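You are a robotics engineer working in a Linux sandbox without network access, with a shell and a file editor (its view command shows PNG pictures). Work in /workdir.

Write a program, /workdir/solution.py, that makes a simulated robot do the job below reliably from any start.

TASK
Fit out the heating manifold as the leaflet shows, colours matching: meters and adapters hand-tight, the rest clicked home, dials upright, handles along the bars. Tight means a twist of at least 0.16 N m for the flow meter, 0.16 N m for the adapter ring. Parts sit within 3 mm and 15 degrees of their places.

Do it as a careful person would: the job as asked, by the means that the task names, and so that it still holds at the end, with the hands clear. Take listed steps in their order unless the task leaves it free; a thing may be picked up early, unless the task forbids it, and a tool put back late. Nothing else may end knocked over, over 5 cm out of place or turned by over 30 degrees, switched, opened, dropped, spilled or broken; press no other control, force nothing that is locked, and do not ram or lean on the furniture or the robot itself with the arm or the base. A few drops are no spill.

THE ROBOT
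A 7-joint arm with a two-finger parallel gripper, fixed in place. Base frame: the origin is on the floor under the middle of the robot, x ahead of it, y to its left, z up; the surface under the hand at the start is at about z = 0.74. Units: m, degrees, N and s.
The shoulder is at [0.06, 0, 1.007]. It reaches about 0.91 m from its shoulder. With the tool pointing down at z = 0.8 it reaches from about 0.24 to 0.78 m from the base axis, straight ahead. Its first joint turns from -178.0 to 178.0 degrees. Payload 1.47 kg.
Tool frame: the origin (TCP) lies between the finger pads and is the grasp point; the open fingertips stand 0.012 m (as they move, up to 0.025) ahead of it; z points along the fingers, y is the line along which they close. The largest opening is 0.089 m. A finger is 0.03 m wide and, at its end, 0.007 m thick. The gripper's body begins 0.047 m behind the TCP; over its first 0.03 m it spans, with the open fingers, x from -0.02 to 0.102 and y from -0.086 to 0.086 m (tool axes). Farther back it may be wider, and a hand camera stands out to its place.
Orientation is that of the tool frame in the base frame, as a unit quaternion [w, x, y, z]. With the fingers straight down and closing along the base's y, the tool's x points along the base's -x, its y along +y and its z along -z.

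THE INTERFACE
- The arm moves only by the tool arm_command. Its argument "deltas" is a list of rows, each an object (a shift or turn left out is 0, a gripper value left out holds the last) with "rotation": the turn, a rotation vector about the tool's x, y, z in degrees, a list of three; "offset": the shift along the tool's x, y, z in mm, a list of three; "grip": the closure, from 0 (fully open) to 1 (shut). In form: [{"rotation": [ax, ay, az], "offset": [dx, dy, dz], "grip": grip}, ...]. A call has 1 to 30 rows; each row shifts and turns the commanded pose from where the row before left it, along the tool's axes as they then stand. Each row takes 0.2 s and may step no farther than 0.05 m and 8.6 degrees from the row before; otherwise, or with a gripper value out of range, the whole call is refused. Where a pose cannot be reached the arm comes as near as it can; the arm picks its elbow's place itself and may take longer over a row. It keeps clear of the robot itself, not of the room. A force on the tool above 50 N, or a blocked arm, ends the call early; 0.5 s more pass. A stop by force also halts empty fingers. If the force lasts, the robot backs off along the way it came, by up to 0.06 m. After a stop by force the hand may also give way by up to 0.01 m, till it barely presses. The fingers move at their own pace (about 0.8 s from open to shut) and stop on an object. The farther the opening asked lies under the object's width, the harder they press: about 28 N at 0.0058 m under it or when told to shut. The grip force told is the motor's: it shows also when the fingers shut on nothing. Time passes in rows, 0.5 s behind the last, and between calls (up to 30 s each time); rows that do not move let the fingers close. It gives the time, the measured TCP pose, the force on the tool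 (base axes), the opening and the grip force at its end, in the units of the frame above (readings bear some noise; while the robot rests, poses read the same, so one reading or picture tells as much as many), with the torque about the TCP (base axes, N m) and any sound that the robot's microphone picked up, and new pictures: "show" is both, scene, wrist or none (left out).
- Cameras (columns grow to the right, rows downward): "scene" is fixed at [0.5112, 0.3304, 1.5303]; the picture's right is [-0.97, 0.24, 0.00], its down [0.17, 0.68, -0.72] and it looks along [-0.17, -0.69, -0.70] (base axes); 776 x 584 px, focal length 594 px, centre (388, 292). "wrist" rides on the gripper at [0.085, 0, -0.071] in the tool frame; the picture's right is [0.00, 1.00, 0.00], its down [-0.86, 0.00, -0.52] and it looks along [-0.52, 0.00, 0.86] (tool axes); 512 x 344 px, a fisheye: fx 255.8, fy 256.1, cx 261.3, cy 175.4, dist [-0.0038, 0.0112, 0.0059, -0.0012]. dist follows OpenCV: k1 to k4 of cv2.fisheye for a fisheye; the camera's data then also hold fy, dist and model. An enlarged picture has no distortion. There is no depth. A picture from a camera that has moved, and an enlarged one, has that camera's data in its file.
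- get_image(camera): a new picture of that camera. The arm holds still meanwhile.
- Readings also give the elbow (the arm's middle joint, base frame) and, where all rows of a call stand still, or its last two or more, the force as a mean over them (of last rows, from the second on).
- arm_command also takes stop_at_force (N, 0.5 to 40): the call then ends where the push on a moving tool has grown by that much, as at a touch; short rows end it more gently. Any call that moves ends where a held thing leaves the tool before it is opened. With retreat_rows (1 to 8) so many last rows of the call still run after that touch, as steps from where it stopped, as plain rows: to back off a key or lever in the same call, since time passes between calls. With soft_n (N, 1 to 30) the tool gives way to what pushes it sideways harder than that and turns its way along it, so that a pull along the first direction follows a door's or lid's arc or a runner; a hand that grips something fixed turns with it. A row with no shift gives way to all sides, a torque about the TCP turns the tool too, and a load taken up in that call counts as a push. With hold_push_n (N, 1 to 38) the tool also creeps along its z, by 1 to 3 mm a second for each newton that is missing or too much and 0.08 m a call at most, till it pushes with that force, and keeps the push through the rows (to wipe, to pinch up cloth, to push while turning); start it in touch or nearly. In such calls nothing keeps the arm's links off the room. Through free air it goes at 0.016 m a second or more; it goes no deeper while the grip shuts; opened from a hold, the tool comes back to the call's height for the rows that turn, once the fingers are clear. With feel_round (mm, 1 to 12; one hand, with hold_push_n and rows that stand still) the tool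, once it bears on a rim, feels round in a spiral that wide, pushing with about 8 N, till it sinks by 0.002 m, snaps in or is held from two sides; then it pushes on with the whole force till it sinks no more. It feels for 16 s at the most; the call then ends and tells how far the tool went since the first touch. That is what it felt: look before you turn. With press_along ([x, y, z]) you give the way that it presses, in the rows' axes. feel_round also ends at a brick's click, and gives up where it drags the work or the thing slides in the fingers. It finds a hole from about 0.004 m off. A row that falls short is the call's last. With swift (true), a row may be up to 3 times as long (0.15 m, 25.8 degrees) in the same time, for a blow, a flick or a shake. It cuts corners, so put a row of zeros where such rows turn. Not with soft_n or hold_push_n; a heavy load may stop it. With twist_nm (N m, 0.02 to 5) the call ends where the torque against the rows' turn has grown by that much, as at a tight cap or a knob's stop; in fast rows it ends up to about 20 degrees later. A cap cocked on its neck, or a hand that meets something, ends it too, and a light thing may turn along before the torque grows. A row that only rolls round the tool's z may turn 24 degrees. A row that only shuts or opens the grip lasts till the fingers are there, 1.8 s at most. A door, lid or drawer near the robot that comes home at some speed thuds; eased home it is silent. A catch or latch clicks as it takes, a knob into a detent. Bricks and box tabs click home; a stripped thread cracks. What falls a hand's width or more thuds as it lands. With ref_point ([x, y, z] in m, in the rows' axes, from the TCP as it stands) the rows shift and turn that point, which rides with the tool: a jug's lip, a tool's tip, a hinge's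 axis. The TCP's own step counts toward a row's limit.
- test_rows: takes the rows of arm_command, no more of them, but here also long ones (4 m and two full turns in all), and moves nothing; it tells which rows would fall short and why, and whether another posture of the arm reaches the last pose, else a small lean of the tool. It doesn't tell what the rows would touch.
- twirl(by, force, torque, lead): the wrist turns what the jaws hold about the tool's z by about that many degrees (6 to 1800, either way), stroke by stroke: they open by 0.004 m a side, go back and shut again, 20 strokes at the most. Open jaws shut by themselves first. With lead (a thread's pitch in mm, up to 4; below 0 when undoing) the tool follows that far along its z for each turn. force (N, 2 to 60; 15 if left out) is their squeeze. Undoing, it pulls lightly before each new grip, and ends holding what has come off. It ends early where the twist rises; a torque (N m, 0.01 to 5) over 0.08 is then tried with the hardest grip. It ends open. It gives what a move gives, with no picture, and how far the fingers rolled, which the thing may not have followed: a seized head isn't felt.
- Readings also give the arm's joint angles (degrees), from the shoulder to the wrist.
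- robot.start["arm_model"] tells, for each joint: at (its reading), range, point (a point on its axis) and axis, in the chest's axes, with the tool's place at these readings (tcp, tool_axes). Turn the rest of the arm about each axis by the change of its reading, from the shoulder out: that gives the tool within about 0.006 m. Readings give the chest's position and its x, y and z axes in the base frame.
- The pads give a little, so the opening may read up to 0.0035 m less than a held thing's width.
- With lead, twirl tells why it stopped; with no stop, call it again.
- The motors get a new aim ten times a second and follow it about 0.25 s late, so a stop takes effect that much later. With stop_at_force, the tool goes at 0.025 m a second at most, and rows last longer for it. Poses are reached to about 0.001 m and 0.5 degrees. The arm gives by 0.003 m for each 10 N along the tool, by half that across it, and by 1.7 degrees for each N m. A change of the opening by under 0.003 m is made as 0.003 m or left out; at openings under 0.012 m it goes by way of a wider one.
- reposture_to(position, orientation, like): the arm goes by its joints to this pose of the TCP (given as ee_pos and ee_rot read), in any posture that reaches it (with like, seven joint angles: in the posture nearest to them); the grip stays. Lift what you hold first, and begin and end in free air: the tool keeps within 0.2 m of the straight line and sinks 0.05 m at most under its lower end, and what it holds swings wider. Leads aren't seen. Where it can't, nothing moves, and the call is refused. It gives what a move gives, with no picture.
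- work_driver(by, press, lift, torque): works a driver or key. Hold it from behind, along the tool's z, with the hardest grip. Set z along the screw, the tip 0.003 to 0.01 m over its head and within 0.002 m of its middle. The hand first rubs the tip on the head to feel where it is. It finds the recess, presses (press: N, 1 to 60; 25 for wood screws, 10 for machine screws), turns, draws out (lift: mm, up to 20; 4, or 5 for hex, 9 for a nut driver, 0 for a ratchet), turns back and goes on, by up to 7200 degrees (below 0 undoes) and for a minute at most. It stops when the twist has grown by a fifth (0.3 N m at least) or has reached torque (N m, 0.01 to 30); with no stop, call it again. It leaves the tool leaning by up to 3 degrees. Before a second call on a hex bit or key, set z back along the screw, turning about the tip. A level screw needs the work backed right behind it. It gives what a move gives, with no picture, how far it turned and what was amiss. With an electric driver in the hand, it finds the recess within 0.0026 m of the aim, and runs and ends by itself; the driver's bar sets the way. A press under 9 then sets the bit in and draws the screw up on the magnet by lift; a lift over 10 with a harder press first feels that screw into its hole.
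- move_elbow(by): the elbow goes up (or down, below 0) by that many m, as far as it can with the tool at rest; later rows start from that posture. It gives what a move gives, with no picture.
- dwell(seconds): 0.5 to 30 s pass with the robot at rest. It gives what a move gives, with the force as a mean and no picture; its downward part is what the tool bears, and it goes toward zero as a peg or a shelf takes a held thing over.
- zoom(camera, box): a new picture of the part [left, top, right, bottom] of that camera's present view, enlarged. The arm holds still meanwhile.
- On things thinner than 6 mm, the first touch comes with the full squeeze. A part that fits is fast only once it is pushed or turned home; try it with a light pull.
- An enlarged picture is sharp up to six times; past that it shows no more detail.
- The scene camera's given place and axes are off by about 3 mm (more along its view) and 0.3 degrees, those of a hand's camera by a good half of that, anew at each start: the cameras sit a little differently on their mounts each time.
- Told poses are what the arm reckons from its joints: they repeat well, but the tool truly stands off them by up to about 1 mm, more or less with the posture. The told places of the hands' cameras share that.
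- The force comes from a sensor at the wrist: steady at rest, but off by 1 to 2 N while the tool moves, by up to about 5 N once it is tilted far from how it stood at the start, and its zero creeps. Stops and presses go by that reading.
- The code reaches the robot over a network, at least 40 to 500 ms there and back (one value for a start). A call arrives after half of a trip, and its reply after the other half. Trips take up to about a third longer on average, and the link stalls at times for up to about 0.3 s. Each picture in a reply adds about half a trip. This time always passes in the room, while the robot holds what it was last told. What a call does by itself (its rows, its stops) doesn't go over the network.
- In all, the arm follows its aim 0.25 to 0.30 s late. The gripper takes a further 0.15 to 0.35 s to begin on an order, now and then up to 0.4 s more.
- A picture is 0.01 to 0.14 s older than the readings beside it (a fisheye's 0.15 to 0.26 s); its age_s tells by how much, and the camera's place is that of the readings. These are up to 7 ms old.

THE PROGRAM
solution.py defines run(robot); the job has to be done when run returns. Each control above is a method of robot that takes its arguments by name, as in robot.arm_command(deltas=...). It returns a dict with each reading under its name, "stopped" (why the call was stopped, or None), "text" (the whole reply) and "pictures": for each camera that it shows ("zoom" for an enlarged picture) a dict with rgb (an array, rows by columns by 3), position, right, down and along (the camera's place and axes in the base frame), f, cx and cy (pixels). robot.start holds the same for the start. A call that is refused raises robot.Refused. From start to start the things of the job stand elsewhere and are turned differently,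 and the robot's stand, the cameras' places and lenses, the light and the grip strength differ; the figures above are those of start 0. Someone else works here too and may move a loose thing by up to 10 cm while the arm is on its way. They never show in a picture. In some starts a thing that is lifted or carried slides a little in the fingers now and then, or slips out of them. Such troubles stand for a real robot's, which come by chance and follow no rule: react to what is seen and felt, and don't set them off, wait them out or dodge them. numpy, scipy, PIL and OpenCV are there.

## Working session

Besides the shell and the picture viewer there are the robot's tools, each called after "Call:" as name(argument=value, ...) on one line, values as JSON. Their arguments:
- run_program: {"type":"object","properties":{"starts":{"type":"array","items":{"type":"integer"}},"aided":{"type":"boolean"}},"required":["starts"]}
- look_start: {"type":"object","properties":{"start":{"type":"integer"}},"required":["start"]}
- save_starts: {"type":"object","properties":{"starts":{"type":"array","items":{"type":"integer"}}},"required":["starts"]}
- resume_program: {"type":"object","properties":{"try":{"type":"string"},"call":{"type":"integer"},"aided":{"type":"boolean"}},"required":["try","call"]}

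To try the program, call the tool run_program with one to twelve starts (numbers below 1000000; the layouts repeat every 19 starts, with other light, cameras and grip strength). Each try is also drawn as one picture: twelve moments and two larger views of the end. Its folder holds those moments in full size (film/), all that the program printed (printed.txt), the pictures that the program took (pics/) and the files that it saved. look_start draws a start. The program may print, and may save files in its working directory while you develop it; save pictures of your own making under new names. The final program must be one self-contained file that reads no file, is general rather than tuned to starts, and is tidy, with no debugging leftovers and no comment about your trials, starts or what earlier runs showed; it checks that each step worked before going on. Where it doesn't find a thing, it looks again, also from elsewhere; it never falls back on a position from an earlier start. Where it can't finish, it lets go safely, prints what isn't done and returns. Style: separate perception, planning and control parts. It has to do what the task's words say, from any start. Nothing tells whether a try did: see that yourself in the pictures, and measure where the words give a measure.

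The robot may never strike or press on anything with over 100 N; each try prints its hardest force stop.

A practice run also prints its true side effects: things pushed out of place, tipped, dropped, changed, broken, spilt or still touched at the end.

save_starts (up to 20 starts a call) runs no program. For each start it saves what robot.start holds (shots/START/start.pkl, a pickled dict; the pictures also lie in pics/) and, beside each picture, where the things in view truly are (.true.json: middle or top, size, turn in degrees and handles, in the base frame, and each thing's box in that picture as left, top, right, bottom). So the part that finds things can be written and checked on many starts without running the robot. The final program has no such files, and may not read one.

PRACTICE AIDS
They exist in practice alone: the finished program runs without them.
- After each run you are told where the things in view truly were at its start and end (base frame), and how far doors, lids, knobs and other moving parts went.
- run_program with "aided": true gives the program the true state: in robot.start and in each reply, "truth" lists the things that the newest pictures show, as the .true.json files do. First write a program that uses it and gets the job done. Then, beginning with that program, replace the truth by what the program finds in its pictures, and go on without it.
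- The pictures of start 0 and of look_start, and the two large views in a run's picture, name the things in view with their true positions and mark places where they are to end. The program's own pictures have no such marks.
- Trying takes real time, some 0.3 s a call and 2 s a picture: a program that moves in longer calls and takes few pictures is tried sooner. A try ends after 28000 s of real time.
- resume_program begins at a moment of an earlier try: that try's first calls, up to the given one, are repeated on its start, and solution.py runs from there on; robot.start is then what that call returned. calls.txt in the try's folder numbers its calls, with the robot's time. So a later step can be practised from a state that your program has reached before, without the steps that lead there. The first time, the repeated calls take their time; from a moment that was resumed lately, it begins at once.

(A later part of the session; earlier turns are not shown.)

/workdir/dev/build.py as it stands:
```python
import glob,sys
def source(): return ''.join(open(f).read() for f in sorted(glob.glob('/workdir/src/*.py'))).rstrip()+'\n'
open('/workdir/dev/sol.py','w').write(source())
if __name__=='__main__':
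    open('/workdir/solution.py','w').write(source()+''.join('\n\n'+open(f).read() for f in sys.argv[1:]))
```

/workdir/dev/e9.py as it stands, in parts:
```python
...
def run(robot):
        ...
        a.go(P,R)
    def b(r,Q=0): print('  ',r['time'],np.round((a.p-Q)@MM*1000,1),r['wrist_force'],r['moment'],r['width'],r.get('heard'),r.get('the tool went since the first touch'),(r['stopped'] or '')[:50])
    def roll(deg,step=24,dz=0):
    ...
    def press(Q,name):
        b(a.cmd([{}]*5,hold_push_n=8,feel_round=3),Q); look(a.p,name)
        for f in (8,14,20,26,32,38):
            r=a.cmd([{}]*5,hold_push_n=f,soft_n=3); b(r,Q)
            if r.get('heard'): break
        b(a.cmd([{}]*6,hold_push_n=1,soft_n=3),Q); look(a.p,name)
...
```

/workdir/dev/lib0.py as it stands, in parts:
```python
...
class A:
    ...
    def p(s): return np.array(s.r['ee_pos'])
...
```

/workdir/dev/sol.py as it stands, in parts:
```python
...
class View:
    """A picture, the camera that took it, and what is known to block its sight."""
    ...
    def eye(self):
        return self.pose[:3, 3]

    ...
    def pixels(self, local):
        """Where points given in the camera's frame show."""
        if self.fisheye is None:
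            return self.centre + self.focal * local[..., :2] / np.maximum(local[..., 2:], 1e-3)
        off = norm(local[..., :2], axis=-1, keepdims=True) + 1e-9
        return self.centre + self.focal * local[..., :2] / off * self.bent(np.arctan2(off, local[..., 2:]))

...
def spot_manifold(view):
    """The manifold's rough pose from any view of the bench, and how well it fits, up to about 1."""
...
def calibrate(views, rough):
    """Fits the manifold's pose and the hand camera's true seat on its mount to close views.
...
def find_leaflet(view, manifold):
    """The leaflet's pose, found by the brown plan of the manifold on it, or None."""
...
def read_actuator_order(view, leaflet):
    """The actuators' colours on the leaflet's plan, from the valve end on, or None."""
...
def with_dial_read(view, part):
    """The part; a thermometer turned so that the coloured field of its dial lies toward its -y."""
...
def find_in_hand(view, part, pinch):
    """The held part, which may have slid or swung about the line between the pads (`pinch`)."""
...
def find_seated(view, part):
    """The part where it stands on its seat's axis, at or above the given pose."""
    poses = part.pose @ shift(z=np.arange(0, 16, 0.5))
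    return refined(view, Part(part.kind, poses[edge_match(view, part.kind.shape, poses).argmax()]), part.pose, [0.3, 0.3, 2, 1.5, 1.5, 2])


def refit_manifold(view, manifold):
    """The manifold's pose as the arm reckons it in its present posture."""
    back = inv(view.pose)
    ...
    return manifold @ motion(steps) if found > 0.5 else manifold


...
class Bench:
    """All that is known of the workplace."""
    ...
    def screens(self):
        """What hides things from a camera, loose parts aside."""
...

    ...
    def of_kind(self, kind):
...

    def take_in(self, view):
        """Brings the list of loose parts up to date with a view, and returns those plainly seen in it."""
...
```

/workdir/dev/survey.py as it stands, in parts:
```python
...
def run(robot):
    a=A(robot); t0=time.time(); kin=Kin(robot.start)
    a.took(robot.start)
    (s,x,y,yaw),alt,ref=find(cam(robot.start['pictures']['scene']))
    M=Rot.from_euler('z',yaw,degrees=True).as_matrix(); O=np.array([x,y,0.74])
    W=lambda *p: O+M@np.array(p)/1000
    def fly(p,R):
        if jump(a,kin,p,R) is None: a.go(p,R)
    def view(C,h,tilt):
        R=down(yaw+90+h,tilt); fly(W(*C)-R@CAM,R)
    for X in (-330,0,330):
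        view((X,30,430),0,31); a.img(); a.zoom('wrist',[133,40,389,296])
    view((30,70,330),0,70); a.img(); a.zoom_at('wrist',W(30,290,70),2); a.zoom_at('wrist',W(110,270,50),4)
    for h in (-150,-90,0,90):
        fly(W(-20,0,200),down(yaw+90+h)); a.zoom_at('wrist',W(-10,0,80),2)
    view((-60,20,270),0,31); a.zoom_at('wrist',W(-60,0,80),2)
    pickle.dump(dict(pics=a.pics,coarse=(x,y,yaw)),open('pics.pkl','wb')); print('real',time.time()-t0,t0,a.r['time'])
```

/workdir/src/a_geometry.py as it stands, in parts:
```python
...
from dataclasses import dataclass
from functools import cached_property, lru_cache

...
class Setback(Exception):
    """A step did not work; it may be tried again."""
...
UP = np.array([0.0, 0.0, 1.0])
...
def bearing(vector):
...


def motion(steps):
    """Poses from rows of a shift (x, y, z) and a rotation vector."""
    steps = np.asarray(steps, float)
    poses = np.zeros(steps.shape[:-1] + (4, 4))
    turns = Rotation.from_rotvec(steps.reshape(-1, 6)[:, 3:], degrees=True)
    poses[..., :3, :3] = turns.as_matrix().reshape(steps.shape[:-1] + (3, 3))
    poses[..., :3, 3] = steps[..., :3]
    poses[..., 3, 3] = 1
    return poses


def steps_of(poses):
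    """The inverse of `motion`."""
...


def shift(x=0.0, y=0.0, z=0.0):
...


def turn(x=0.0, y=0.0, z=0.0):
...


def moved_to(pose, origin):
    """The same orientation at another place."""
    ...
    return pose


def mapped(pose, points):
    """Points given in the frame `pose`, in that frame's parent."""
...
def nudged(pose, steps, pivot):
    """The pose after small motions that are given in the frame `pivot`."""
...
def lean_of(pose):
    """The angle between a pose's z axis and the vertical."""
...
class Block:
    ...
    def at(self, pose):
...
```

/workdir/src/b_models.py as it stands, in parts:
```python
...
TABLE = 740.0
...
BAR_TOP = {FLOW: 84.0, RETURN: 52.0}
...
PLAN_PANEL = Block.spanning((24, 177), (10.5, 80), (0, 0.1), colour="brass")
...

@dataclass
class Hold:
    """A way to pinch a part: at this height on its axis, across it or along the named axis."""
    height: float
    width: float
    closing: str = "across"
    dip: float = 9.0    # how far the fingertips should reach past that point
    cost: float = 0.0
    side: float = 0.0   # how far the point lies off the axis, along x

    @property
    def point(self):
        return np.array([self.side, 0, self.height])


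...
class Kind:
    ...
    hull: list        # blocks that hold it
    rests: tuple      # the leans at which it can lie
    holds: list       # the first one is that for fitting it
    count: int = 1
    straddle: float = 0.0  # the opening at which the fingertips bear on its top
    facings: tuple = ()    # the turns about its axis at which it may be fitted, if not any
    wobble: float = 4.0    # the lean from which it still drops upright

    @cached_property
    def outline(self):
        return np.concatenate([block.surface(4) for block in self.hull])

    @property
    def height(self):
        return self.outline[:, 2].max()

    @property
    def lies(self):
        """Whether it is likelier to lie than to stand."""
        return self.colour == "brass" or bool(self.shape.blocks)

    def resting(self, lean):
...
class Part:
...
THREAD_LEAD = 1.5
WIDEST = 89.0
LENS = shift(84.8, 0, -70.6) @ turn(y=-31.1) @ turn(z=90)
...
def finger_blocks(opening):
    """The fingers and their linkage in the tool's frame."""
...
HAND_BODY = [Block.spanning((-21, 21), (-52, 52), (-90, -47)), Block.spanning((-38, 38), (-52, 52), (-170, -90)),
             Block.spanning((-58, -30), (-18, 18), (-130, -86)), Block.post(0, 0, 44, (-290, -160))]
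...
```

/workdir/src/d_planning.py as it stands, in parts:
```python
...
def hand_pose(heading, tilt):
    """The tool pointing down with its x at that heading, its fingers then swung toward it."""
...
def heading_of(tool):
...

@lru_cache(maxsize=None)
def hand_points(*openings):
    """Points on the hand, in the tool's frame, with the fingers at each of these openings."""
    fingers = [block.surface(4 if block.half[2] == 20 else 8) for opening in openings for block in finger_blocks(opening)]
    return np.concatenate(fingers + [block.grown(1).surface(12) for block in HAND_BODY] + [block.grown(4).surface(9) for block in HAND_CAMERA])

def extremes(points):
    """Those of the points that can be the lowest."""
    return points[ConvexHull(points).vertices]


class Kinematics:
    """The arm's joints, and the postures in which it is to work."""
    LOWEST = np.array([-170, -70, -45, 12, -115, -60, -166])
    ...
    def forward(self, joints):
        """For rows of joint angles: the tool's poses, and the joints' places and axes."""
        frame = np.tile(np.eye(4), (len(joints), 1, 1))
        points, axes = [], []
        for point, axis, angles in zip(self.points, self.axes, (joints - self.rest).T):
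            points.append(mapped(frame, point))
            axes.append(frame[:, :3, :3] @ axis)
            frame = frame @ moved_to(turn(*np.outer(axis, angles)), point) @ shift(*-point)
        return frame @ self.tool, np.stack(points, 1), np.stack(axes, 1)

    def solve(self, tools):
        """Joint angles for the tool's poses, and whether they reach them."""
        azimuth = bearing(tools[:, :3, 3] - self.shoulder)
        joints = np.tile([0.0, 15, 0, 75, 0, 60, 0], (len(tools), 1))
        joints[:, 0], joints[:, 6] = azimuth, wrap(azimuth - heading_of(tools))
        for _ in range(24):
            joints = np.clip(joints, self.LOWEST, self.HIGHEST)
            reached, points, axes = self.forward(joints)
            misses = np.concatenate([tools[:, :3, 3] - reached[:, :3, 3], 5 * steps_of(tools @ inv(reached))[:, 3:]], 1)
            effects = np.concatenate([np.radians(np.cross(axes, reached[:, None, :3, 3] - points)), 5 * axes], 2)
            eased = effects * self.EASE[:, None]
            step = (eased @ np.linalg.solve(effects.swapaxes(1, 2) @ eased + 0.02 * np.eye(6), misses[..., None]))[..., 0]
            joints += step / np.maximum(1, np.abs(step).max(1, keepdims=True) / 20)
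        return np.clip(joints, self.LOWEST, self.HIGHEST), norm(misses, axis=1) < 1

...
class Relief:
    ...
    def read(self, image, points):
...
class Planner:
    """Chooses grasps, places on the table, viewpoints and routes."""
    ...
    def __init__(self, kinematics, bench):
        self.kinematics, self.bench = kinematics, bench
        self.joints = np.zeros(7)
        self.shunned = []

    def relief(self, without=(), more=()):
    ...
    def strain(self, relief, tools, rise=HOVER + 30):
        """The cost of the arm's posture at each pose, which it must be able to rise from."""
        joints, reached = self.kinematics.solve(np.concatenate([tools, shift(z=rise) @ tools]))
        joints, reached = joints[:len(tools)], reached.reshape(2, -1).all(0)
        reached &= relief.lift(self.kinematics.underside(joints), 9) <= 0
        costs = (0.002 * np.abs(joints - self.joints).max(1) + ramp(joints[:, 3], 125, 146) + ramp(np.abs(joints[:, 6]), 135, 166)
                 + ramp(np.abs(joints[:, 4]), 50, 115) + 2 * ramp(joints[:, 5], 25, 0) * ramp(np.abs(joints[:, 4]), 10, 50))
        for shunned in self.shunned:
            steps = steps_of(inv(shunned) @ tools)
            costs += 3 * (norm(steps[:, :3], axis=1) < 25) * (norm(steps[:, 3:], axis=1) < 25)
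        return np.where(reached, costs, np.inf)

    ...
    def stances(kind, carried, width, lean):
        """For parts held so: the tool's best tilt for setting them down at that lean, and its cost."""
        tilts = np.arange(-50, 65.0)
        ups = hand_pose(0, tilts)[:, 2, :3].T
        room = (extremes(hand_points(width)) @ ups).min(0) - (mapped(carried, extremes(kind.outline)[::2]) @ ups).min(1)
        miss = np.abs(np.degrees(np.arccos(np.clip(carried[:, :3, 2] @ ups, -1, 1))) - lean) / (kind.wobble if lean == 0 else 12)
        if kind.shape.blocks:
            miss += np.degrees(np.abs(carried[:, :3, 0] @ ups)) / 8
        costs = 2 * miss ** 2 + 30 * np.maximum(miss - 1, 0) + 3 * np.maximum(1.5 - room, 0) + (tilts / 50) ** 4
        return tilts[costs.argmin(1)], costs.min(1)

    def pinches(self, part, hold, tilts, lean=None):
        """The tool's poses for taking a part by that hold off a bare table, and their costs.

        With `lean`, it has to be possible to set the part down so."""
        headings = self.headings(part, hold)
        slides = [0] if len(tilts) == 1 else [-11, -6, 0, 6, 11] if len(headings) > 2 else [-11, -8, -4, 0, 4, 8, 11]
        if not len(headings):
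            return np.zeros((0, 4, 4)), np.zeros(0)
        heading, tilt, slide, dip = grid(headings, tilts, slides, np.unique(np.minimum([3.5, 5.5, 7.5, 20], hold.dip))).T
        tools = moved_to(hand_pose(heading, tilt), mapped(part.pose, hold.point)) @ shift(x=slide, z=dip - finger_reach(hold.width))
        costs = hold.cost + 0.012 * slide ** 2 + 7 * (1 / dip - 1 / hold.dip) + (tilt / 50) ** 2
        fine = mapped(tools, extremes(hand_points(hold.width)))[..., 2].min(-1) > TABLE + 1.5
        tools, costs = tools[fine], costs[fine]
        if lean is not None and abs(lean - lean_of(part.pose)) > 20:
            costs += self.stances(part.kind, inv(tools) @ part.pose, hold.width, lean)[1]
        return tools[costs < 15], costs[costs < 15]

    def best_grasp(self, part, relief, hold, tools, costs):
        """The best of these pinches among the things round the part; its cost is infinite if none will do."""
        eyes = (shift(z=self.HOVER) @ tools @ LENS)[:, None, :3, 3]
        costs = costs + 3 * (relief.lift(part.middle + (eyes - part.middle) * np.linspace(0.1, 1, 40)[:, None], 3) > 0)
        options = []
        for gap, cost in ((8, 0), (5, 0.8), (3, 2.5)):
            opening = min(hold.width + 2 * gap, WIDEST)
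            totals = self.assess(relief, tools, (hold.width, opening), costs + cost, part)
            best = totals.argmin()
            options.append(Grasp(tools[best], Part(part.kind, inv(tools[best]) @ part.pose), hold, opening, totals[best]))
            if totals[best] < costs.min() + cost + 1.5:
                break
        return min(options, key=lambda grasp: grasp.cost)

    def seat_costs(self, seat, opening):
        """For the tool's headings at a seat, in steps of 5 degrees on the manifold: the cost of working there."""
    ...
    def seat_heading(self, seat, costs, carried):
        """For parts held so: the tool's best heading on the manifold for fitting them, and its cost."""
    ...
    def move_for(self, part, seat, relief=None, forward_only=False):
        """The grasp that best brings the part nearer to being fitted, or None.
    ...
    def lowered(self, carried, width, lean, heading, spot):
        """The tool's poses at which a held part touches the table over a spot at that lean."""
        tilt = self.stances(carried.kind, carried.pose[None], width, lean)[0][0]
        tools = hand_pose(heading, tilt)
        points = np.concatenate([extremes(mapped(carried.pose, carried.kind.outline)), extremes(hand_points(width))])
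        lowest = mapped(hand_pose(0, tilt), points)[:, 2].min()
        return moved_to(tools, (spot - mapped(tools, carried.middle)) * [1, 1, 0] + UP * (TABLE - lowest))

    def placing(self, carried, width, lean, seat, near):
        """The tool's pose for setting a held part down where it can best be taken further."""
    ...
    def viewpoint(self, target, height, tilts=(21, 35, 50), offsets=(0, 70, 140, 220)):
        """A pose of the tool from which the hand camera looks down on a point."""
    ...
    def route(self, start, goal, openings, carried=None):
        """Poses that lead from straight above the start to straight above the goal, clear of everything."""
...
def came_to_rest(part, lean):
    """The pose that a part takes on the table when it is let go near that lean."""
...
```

```bash
cd /workdir; cat > src/e_control.py <<'E'
# =============================================================================
# Control
# =============================================================================

class Arm:
    """The arm and the gripper, commanded by poses."""
    STRIDE, SWING, ROLL = 40.0, 8.0, 22.0

    def __init__(self, robot):
        self.robot = robot
        self.note(robot.start)
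        self.aim = self.pose

    def note(self, reply):
        self.pose = shift(*1000 * np.array(reply["ee_pos"]))
        self.pose[:3, :3] = Rotation.from_quat(np.roll(reply["ee_rot"], -1)).as_matrix()
        self.joints = np.array(reply["joint angles"])
        self.opening = 1000 * reply["width"]
        self.force = np.array(reply.get("mean force") or reply["wrist_force"])
        self.twist = reply["moment"][2]
        self.snapped = any(sound in str(reply.get("heard")) for sound in ("snap", "click"))

    def command(self, steps, opening=None, **options):
        """Runs steps given in the tool's frame, and returns whether anything stopped them."""
        for first in range(0, len(steps), 30):
            some = np.array(steps[first:first + 30], float)
            rows = [{"offset": step[:3].tolist(), "rotation": step[3:].tolist()} for step in some]
            if opening is not None:
                rows[0]["grip"] = float(np.clip(1 - opening / WIDEST, 0, 1))
            reply = self.robot.arm_command(deltas=rows, **options)
            self.note(reply)
            self.aim = reduce(np.matmul, motion(some), self.aim)
            if reply["stopped"] or "hold_push_n" in options or "soft_n" in options:
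                self.aim = self.pose
            if reply["stopped"]:
                return True
        return False

    def steps_to(self, start, goal, stride=STRIDE):
        """Equal steps along the straight way between two poses."""
        way = steps_of(inv(start) @ goal)
        count = int(np.ceil(max(norm(way[:3]) / stride, norm(way[3:]) / self.SWING, 1e-6)))
        poses = start @ motion(np.linspace(0, 1, count + 1)[:, None] * way)
        return list(steps_of(inv(poses[:-1]) @ poses[1:]))

    def slide(self, goal, stride=STRIDE, opening=None):
        if self.command(self.steps_to(self.aim, goal, stride), opening):
            raise Setback("the arm was stopped on its way")

    def travel(self, route, goal, opening=None):
        """Rises to the route, follows it, and sinks to the goal."""
        steps, last, pause = self.steps_to(self.aim, route[0], 30), route[0], [np.zeros(6)]
        steps += pause
        for pose, following in zip(route[1:], list(route[2:]) + [None]):
            way = np.full(6, np.inf) if following is None else steps_of(inv(last) @ following)
            if norm(way[:3]) > self.STRIDE or norm(way[3:]) > self.SWING:
                steps, last = steps + self.steps_to(last, pose), pose
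        if self.command(steps + pause + self.steps_to(last, goal, 25) + pause, opening):
            raise Setback("the arm was stopped on its way")

    def touch(self, goal, stride, force):
        """Moves toward the goal till the tool meets something, and returns whether it did."""
        return self.command(self.steps_to(self.aim, goal, stride), stop_at_force=force)

    def grip(self, opening):
        self.command([np.zeros(6)], opening)

    def press(self, force, **options):
        """Pushes along the tool for a second."""
        self.command([np.zeros(6)] * 5, hold_push_n=force, **(options or {"soft_n": 3}))

    def roll(self, angle, advance=0.0, **options):
        """Turns about the tool's axis, clockwise from above, and returns whether that was stopped."""
        count = int(np.ceil(abs(angle) / self.ROLL))
        return self.command([np.array([0, 0, advance, 0, 0, angle]) / count] * count, **options)

    def reposture(self, pose, joints):
        reply = self.robot.reposture_to(position=(pose[:3, 3] / 1000).tolist(), like=joints.tolist(),
                                        orientation=np.roll(Rotation.from_matrix(pose[:3, :3]).as_quat(), 1).tolist())
        self.note(reply)
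        self.aim = self.pose


class HandCamera:
    """Takes pictures with the camera on the gripper."""

    def __init__(self, robot, arm):
        self.robot, self.arm = robot, arm
        self.fisheye = View(robot.start["pictures"]["wrist"])
        self.mount, self.grey = np.eye(4), None

    def view(self, picture, screens):
        hand = [block.at(self.arm.pose) for block in finger_blocks(self.arm.opening) + HAND_BODY[:1]]
        return View(picture, self.mount, self.grey, hand + list(screens))

    def whole(self, screens=()):
        return self.view(self.robot.get_image(camera="wrist")["pictures"]["wrist"], screens)

    def zoom(self, target, size, screens=()):
        """An enlarged picture of a square, of that many of the camera's pixels, round a point."""
        middle = self.fisheye.pixels(mapped(inv(self.arm.pose @ LENS @ self.mount), target))
        middle = np.clip(middle, size / 2, np.array(self.fisheye.rgb.shape[1::-1]) - size / 2)
        box = np.concatenate([middle - size / 2, middle + size / 2]).astype(int).tolist()
        return self.view(self.robot.zoom(camera="wrist", box=box)["pictures"]["zoom"], screens)


E
cat > src/f_job.py <<'E'
# =============================================================================
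# The job
# =============================================================================

class Fitter:
    """Surveys the bench and fits the parts one by one."""
    TIGHT = 0.25
    ATTEMPTS = 8

    def __init__(self, robot):
        self.robot = robot
        self.arm = Arm(robot)
        self.camera = HandCamera(robot, self.arm)
        self.kinematics = Kinematics(robot.start)
        self.bench = self.planner = None
        self.held = None
        self.seats = []

    # ---- Getting about

    def go(self, goal, opening=None):
        self.planner.joints = self.arm.joints
        openings = {round(self.arm.opening), round(self.arm.opening if opening is None else opening)}
        self.arm.travel(self.planner.route(self.arm.aim, goal, openings, self.held and self.held.carried), goal, opening)
        self.planner.joints = self.arm.joints
        self.check_grip()

    def rise(self, height):
        self.arm.slide(shift(z=height) @ self.arm.aim, 20)

    # ---- Looking

    def find_manifold(self):
        rough, fit = spot_manifold(View(self.robot.start["pictures"]["scene"]))
        self.bench = Bench(rough)
        self.planner = Planner(self.kinematics, self.bench)
        views = []
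        for x, y, heading in ((-20, 0, 180), (-90, 0, 180), (0, -10, 90), (70, 0, 0), (-10, 10, -45)):
            self.go(rough @ shift(x, y, 195) @ hand_pose(heading, 0), WIDEST)
            views.append(self.camera.zoom(mapped(rough, [x - 20 * np.cos(np.radians(heading)), 0, 80]), 256))
        self.bench.manifold, self.camera.mount, found = calibrate(views, rough)

    def read_leaflet(self):
        self.go(moved_to(self.bench.manifold @ hand_pose(90, 70) @ LENS, mapped(self.bench.manifold, [30, 70, 330])) @ inv(LENS))
        leaflet = find_leaflet(self.camera.whole(), self.bench.manifold)
        self.bench.leaflet = leaflet
        return read_actuator_order(self.camera.zoom(mapped(leaflet, PLAN_PANEL.pose[:3, 3]), 200), leaflet)

    def look_down(self, target, height):
        self.go(self.planner.viewpoint(target, height), WIDEST)
        return self.camera.zoom(target, 256, self.bench.screens())

    def survey(self):
        places = mapped(self.bench.manifold, [(0, 100, 0), (-340, 90, 0), (-340, -120, 0), (0, -130, 0), (340, -120, 0), (340, 90, 0)])
        views = [self.look_down(place, 420) for place in places]
        if self.camera.grey is None:
            self.camera.grey = np.median([view.grey for view in views], 0)
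        for view in views:
            view.grey = self.camera.grey
            self.bench.take_in(view)

    def nearest(self, parts, kind, place):
        return min((part for part in parts if part.kind is kind), key=lambda part: norm(part.middle - place), default=None)

    def sight(self, part):
        """The part as it shows now, from here or else from higher up."""
        seen = self.nearest(self.bench.take_in(self.camera.zoom(part.middle, 280, self.bench.screens())), part.kind, part.middle)
        seen = seen or self.nearest(self.bench.take_in(self.look_down(part.middle * [1, 1, 0] + TABLE * UP, 330)), part.kind, part.middle)
        if seen is None:
            if part in self.bench.loose:
                self.bench.loose.remove(part)
            raise Setback(f"the {part.kind.name} is not where it was")
        return seen

    def check_grip(self):
        if self.held and self.arm.opening < self.held.hold.width - 5:
            raise Setback(f"the {self.held.carried.kind.name} slipped out of the fingers")

    def look_at_held(self):
        """Measures how the part lies between the fingers."""
        tool, carried = self.arm.pose, self.held.carried
        part = Part(carried.kind, tool @ carried.pose)
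        view = self.camera.zoom(part.middle, 190)
        seen = find_in_hand(view, part, moved_to(tool, mapped(part.pose, self.held.hold.point)))
        self.held.carried = Part(carried.kind, inv(tool) @ with_dial_read(view, seen).pose, seen.match)

    # ---- Handling loose parts

    def take(self, part, seat):
        """Picks a part up for its next move toward the seat."""
        for looks in range(5):
            grasp = self.planner.move_for(part, seat)
            if grasp is None:
                raise Setback(f"there is no way to grasp the {part.kind.name}")
            hover = shift(z=Planner.HOVER) @ grasp.tool
            way = steps_of(inv(self.arm.aim) @ hover)
            if looks and norm(way[:3]) < 15 and norm(way[3:]) < 15:
                break
            self.go(hover, WIDEST)
            self.planner.favoured = grasp.tool
            part = self.sight(part)
        self.planner.favoured = None
        self.arm.slide(hover, opening=grasp.opening)
        self.arm.grip(grasp.opening)
        self.planner.shunned.append(grasp.tool)
        if self.arm.touch(grasp.tool, 4, 5):
            raise Setback(f"the hand met something on its way down to the {part.kind.name}")
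        self.arm.grip(0)
        if abs(self.arm.opening - grasp.hold.width + 1) > 4:
            self.arm.grip(grasp.opening)
            raise Setback(f"the fingers did not close on the {part.kind.name}")
        self.planner.shunned.pop()
        self.bench.loose.remove(part)
        self.held = grasp

    def release(self, gap=8):
        self.arm.grip(min(self.held.hold.width + 2 * gap, WIDEST))
        self.held = None

    def set_down(self, lean, seat):
        kind, width = self.held.carried.kind, self.held.hold.width
        tool = self.planner.placing(self.held.carried, width, lean, seat, self.arm.pose[:3, 3])
        spot = mapped(tool, self.held.carried.middle)
        self.go(shift(z=40) @ tool)
        self.look_at_held()
        tool = self.planner.lowered(self.held.carried, width, lean, heading_of(tool), spot)
        self.arm.slide(shift(z=30) @ tool)
        if self.arm.touch(shift(z=4) @ tool, 4, 5) or not self.arm.touch(shift(z=-5) @ tool, 0.8, 2.5):
            pass
        self.check_grip()
        part = Part(kind, came_to_rest(Part(kind, self.arm.pose @ self.held.carried.pose), lean), 0.6)
        self.release()
        self.bench.loose.append(part)
        self.rise(30)
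        return part

    def fetch(self, seat):
        """Gets a part for the seat into the hand, upright and held from above."""
        if not self.bench.of_kind(seat.kind):
            self.survey()
        parts = self.bench.of_kind(seat.kind)
        if not parts:
            raise Setback(f"no {seat.kind.name} is to be seen")
        part = min(parts, key=lambda part: norm(part.middle - seat.pose(self.bench.manifold)[:3, 3]) + 300 * (not part.upright))
        for _ in range(6):
            self.take(part, seat)
            if self.held.lean is None:
                return
            part = self.set_down(self.held.lean, seat)
        raise Setback(f"the {seat.kind.name} does not come to stand")

    # ---- Fitting

    def tool_at(self, seat, manifold, heading, height):
        """The tool's pose at which the held part stands upright on the seat's axis at that height."""
        carried = self.held.carried.pose
        return seat.pose(manifold, height) @ turn(z=heading + bearing((hand_pose(0, 0) @ carried)[:3, 0])) @ inv(carried)

    def held_height(self, manifold):
        return (inv(manifold) @ self.arm.pose @ self.held.carried.pose)[2, 3]

    def insert(self, seat):
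        """Brings the held part onto its seat, and returns the manifold's pose as seen from there."""
        manifold, opening = self.bench.manifold, seat.kind.holds[0].width + 7

        def heading():
            if seat.screwed:
                return self.planner.sweep(seat, opening)[0]
            return self.planner.seat_heading(seat, self.planner.seat_costs(seat, opening), self.held.carried.pose[None])[0][0]

        self.go(self.tool_at(seat, manifold, heading(), seat.mouth + 36))
        self.look_at_held()
        held = [block.at(self.arm.pose @ self.held.carried.pose) for block in seat.kind.hull]
        fitted = [block.at(part.pose) for part in self.bench.fitted for block in part.kind.hull]
        manifold = refit_manifold(self.camera.zoom(seat.pose(manifold, BAR_TOP[seat.y] + 10)[:3, 3], 200, held + fitted), manifold)
        facing = heading()
        self.arm.slide(self.tool_at(seat, manifold, facing, seat.mouth + 5), 12)
        self.arm.touch(self.tool_at(seat, manifold, facing, seat.rest - 3), 1.5 if seat.mouth < seat.rest + 20 else 2.5, 3)
        if self.held_height(manifold) > seat.rest + 2:
            self.arm.press(8, feel_round=3)
            self.arm.press(1)
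        self.check_grip()
        if self.held_height(manifold) > seat.rest + 2:
            raise Setback(f"the {seat.kind.name} does not go onto its seat")
        return manifold

    def click(self, seat, manifold):
        for force in (10, 16, 22, 28, 33):
            self.arm.press(force)
            if self.arm.snapped:
                break
        snapped = self.arm.snapped
        self.arm.press(1)
        self.release(4)
        if not snapped:
            raise Setback(f"the {seat.kind.name} did not click")

    def screw(self, seat, manifold):
        opening = seat.kind.holds[0].width + 7
        first, last = self.planner.sweep(seat, opening)
        sweep, slack = first - last, self.arm.twist
        axis = seat.pose(manifold)
        poses = nudged(self.arm.aim, np.outer(np.linspace(0, -sweep, int(sweep / 8) + 2), np.eye(6)[5]), axis)
        stopped = self.arm.command(steps_of(inv(poses[:-1]) @ poses[1:]), hold_push_n=4, twist_nm=0.12)
        self.arm.press(1)
        turned = sweep
        while not stopped and turned < 1900:
            self.arm.grip(opening)
            self.arm.slide(moved_to(manifold @ hand_pose(last, 0), np.append(axis[:2, 3], self.arm.aim[2, 3])))
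            self.arm.roll(-sweep)
            self.arm.grip(0)
            stopped = self.arm.roll(sweep, sweep * THREAD_LEAD / 360, twist_nm=0.1)
            turned += sweep
        for _ in range(12):
            if self.arm.twist - slack > self.TIGHT:
                break
            self.arm.command([[0, 0, 0, 0, 0, 3], np.zeros(6)])
        tight = self.arm.twist - slack > self.TIGHT
        self.release(3.5)
        if not tight:
            raise Setback(f"the {seat.kind.name} does not get tight")

    def fit(self, seat):
        self.fetch(seat)
        manifold = self.insert(seat)
        (self.screw if seat.screwed else self.click)(seat, manifold)
        part = Part(seat.kind, seat.pose(self.bench.manifold))
        self.bench.fitted.append(part)
        seat.done = True
        self.rise(70)
        find_seated(self.camera.zoom(part.middle, 150), Part(seat.kind, seat.pose(manifold, seat.home - 1)))

    def recover(self, seat):
        self.planner.favoured = None
        if self.held and self.arm.opening < self.held.hold.width - 5:
            self.held = None
        self.rise(60)
        if self.held:
            self.set_down(0 if self.held.lean is None else self.held.lean, seat)

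    def work(self):
        self.find_manifold()
        colours = self.read_leaflet()
        self.survey()
        self.seats = seats_in_order(colours)
        for seat in self.seats:
            for _ in range(self.ATTEMPTS):
                try:
                    self.fit(seat)
                    break
                except Setback as setback:
                    print(f"{seat}: {setback}")
                    self.recover(seat)
        self.rise(60)


def run(robot):
    Fitter(robot).work()
E
python3 - <<'E'
s=open('src/a_geometry.py').read()
s=s.replace('cached_property, lru_cache','cached_property, lru_cache, reduce')
open('src/a_geometry.py','w').write(s)
s=open('src/d_planning.py').read()
s=s.replace('''        self.shunned = []
''','''        self.shunned, self.favoured = [], None
''')
s=s.replace('''        for shunned in self.shunned:
            steps = steps_of(inv(shunned) @ tools)
            costs += 3 * (norm(steps[:, :3], axis=1) < 25) * (norm(steps[:, 3:], axis=1) < 25)
''','''        for shunned in self.shunned:
            costs += 3 * alike(shunned, tools, 25)
''')
s=s.replace('''        options = []
        for gap, cost in''','''        if self.favoured is not None:
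            costs -= 1.5 * alike(self.favoured, tools, 9)
        options = []
        for gap, cost in''')
s=s.replace('''@lru_cache(maxsize=None)
def hand_points''','''def alike(pose, poses, within):
    """Which poses lie within that many millimetres and degrees of the one."""
    steps = steps_of(inv(pose) @ poses)
    return (norm(steps[..., :3], axis=-1) < within) & (norm(steps[..., 3:], axis=-1) < within)


@lru_cache(maxsize=None)
def hand_points''')
s=s.replace('''def extremes(points):
    """Those of the points that can be the lowest."""
    return points[ConvexHull(points).vertices]
''','''@lru_cache(maxsize=None)
def hand_extremes(opening):
    return extremes(hand_points(opening))
''')
s=s.replace('extremes(hand_points(width))','hand_extremes(width)').replace('extremes(hand_points(hold.width))','hand_extremes(hold.width)')
s=s.replace('extremes(kind.outline)[::2]','kind.extremes').replace('extremes(mapped(carried.pose, carried.kind.outline))','mapped(carried.pose, carried.kind.extremes)')
s=s.replace('''            frame = frame @ moved_to(turn(*np.outer(axis, angles)), point) @ shift(*-point)''','''            joint = motion(np.outer(angles, np.append(np.zeros(3), axis)))
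            joint[:, :3, 3] = point - joint[:, :3, :3] @ point
            frame = frame @ joint''')
s=s.replace('''            misses = np.concatenate([tools[:, :3, 3] - reached[:, :3, 3], 5 * steps_of(tools @ inv(reached))[:, 3:]], 1)
''','''            askew = np.degrees(np.cross(reached[:, :3, :3], tools[:, :3, :3], axis=1).sum(2) / 2)
            misses = np.concatenate([tools[:, :3, 3] - reached[:, :3, 3], 5 * askew], 1)
            if np.abs(misses).max() < 0.05:
                break
''')
open('src/d_planning.py','w').write(s)
s=open('src/a_geometry.py').read()
s=s.replace('''@dataclass
class Block:''','''def extremes(points):
    """Those of the points that can be the lowest."""
    return points[ConvexHull(points).vertices]


@dataclass
class Block:''')
open('src/a_geometry.py','w').write(s)
s=open('src/b_models.py').read()
s=s.replace('''    @property
    def height(self):''','''    @cached_property
    def extremes(self):
        return extremes(self.outline)

    @cached_property
    def height(self):''')
open('src/b_models.py','w').write(s)
E
cat > dev/trace.py <<'E'
# ---- development only: logs every call and step to log.txt / log.pkl
import pickle, time, traceback
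np.set_printoptions(precision=1, suppress=True, linewidth=220)
class Tap:
    def __init__(s, robot):
        s.r=robot; s.start=robot.start; s.Refused=robot.Refused; s.calls=[]; s.f=open('log.txt','w'); s.truth=[]; s.fit=None; s.t=0; s.events=[]
    def say(s,*a): print(*a,file=s.f,flush=True)
    def local(s,p):
        b=s.fit and s.fit.bench
        return mapped(inv(b.manifold),np.array(p)*1000) if b else np.array(p)*1000
    def __getattr__(s,name):
        def call(**kw):
            try: r=getattr(s.r,name)(**kw)
            except s.Refused as e:
                s.calls.append((name,kw,str(e))); s.say('   REFUSED',name,e); raise
            s.calls.append((name,kw,{k:({c:{a:b for a,b in p.items() if a!='rgb'} for c,p in v.items()} if k=='pictures' else v) for k,v in r.items() if k!='text'}))
            s.t=r.get('time',s.t)
            if r.get('pictures'): s.truth=r.get('truth') or []
            o={k:v for k,v in kw.items() if k not in('deltas','like','position','orientation','camera')}
            if 'deltas' in kw:
                o['n']=len(kw['deltas'])
                if 'grip' in kw['deltas'][0]: o['g']=round(89*(1-kw['deltas'][0]['grip']))
            if name in('zoom','get_image'): s.say('   #%d'%len(s.calls),name)
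            else: s.say('   #%d t%.0f'%(len(s.calls),s.t),name[:7] if name!='arm_command' else '',' '.join('%s=%s'%(k[:5],v) for k,v in o.items()),s.local(r['ee_pos']),'F',np.array(r.get('mean force') or r['wrist_force']),'Mz',r['moment'][2],'w%.1f'%(r['width']*1000),'j7 %.0f'%r['joint angles'][6],r.get('heard') or '',(r['stopped'] or '')[:110])
            return r
        return call
    def true(s,part):
        c=[t for t in s.truth if t['name'].replace(' valve','')==part.kind.name]
        if not c: return ''
        t=min(c,key=lambda t:norm(np.array(t['centre'])*1000-part.middle))
        return 'TRUE-est %s tilt %s yaw %s(est %.0f)'%((np.array(t['centre'])*1000-part.middle)@s.fit.bench.manifold[:3,:3],t['tilt'],t['yaw'],bearing(part.pose[:3,0]))
def _hook(owner,name,after,before=None):
    get=(lambda: owner[name]) if isinstance(owner,dict) else (lambda: getattr(owner,name)); f=get()
    def g(*a,**k):
        if before: before(*a,**k)
        r=f(*a,**k)
        if after: after(r,*a,**k)
        return r
    owner.__setitem__(name,g) if isinstance(owner,dict) else setattr(owner,name,g)
def _install(T):
    G=globals(); P=lambda p:'%s %s lean %.0f m%.2f'%(p.kind.name,T.local(p.middle/1000),lean_of(p.pose),p.match)
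    _hook(Fitter,'__init__',lambda r,s,*a:setattr(T,'fit',s))
    _hook(Fitter,'fit',None,lambda s,seat:T.say('SEAT',seat,'call',len(T.calls),'t',T.t))
    _hook(G,'calibrate',lambda r,*a:T.say('CAL',np.round(steps_of(r[0]),2).tolist(),np.round(steps_of(r[1]),2).tolist(),r[2]))
    _hook(Fitter,'survey',lambda r,s,*a,**k:T.say('SURVEY',len(s.bench.loose),'\n      '.join(P(p) for p in s.bench.loose)))
    _hook(Fitter,'sight',lambda r,s,p:T.say('  sight',P(r),'moved %.1f'%norm(r.middle-p.middle),T.true(r)))
    _hook(Fitter,'take',lambda r,s,*a:T.say('  took',s.held.hold,'tilt %.0f'%np.degrees(np.arcsin(s.held.tool[2,0])),'lean',s.held.lean,'cost %.1f'%s.held.cost,'open',s.held.opening))
    def ih(r,v,p,pinch,*a):
        T.say('  inhand',steps_of(inv(pinch)@r.pose@inv(p.pose)@pinch),'m%.2f'%r.match,'lean %.0f'%lean_of(r.pose),T.true(r))
        T.events.append(('inhand',len(T.calls),p.kind.name,p.pose,r.pose,pinch,T.fit.arm.opening))
    _hook(G,'find_in_hand',ih)
    _hook(G,'refit_manifold',lambda r,v,m,*a:T.say('  refit',steps_of(inv(m)@r)[:3]))
    def fs(r,v,p,*a):
        T.say('  seated',P(r),'bottom %.1f'%(r.pose[2,3]-T.fit.bench.manifold[2,3]),T.true(r)); T.events.append(('seated',len(T.calls),p.kind.name,p.pose,r.pose,None,T.fit.arm.opening))
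    _hook(G,'find_seated',fs)
    _hook(Setback,'__init__',lambda r,s,*a:T.say('SETBACK',*a,'call',len(T.calls)))
_run=run
def run(robot):
    T=Tap(robot); _install(T); t0=time.time()
    try: _run(T)
    except Exception: traceback.print_exc(limit=-3); T.say(traceback.format_exc())
    finally:
        F=T.fit
        pickle.dump(dict(calls=T.calls,events=T.events,start={k:v for k,v in T.start.items()},manifold=F.bench and F.bench.manifold,mount=F.camera.mount,grey=F.camera.grey),open('log.pkl','wb'))
        print('done %d/16, calls %d, sim %.0f s, real %.0f s, cpu %.0f s'%(sum(s.done for s in F.seats),len(T.calls),T.t,time.time()-t0,time.process_time()))
E
cat > dev/lim.py <<'E'
_seats=seats_in_order
def seats_in_order(c): s=_seats(c); return [s[k] for k in (1,4,7,10,12,13,15)]
Fitter.ATTEMPTS=2
E
python3 dev/t_plan.py 6 16; python3 dev/build.py dev/lim.py dev/trace.py; python3 -c "import solution"
```

```text
6 10s 
16 14s 
```

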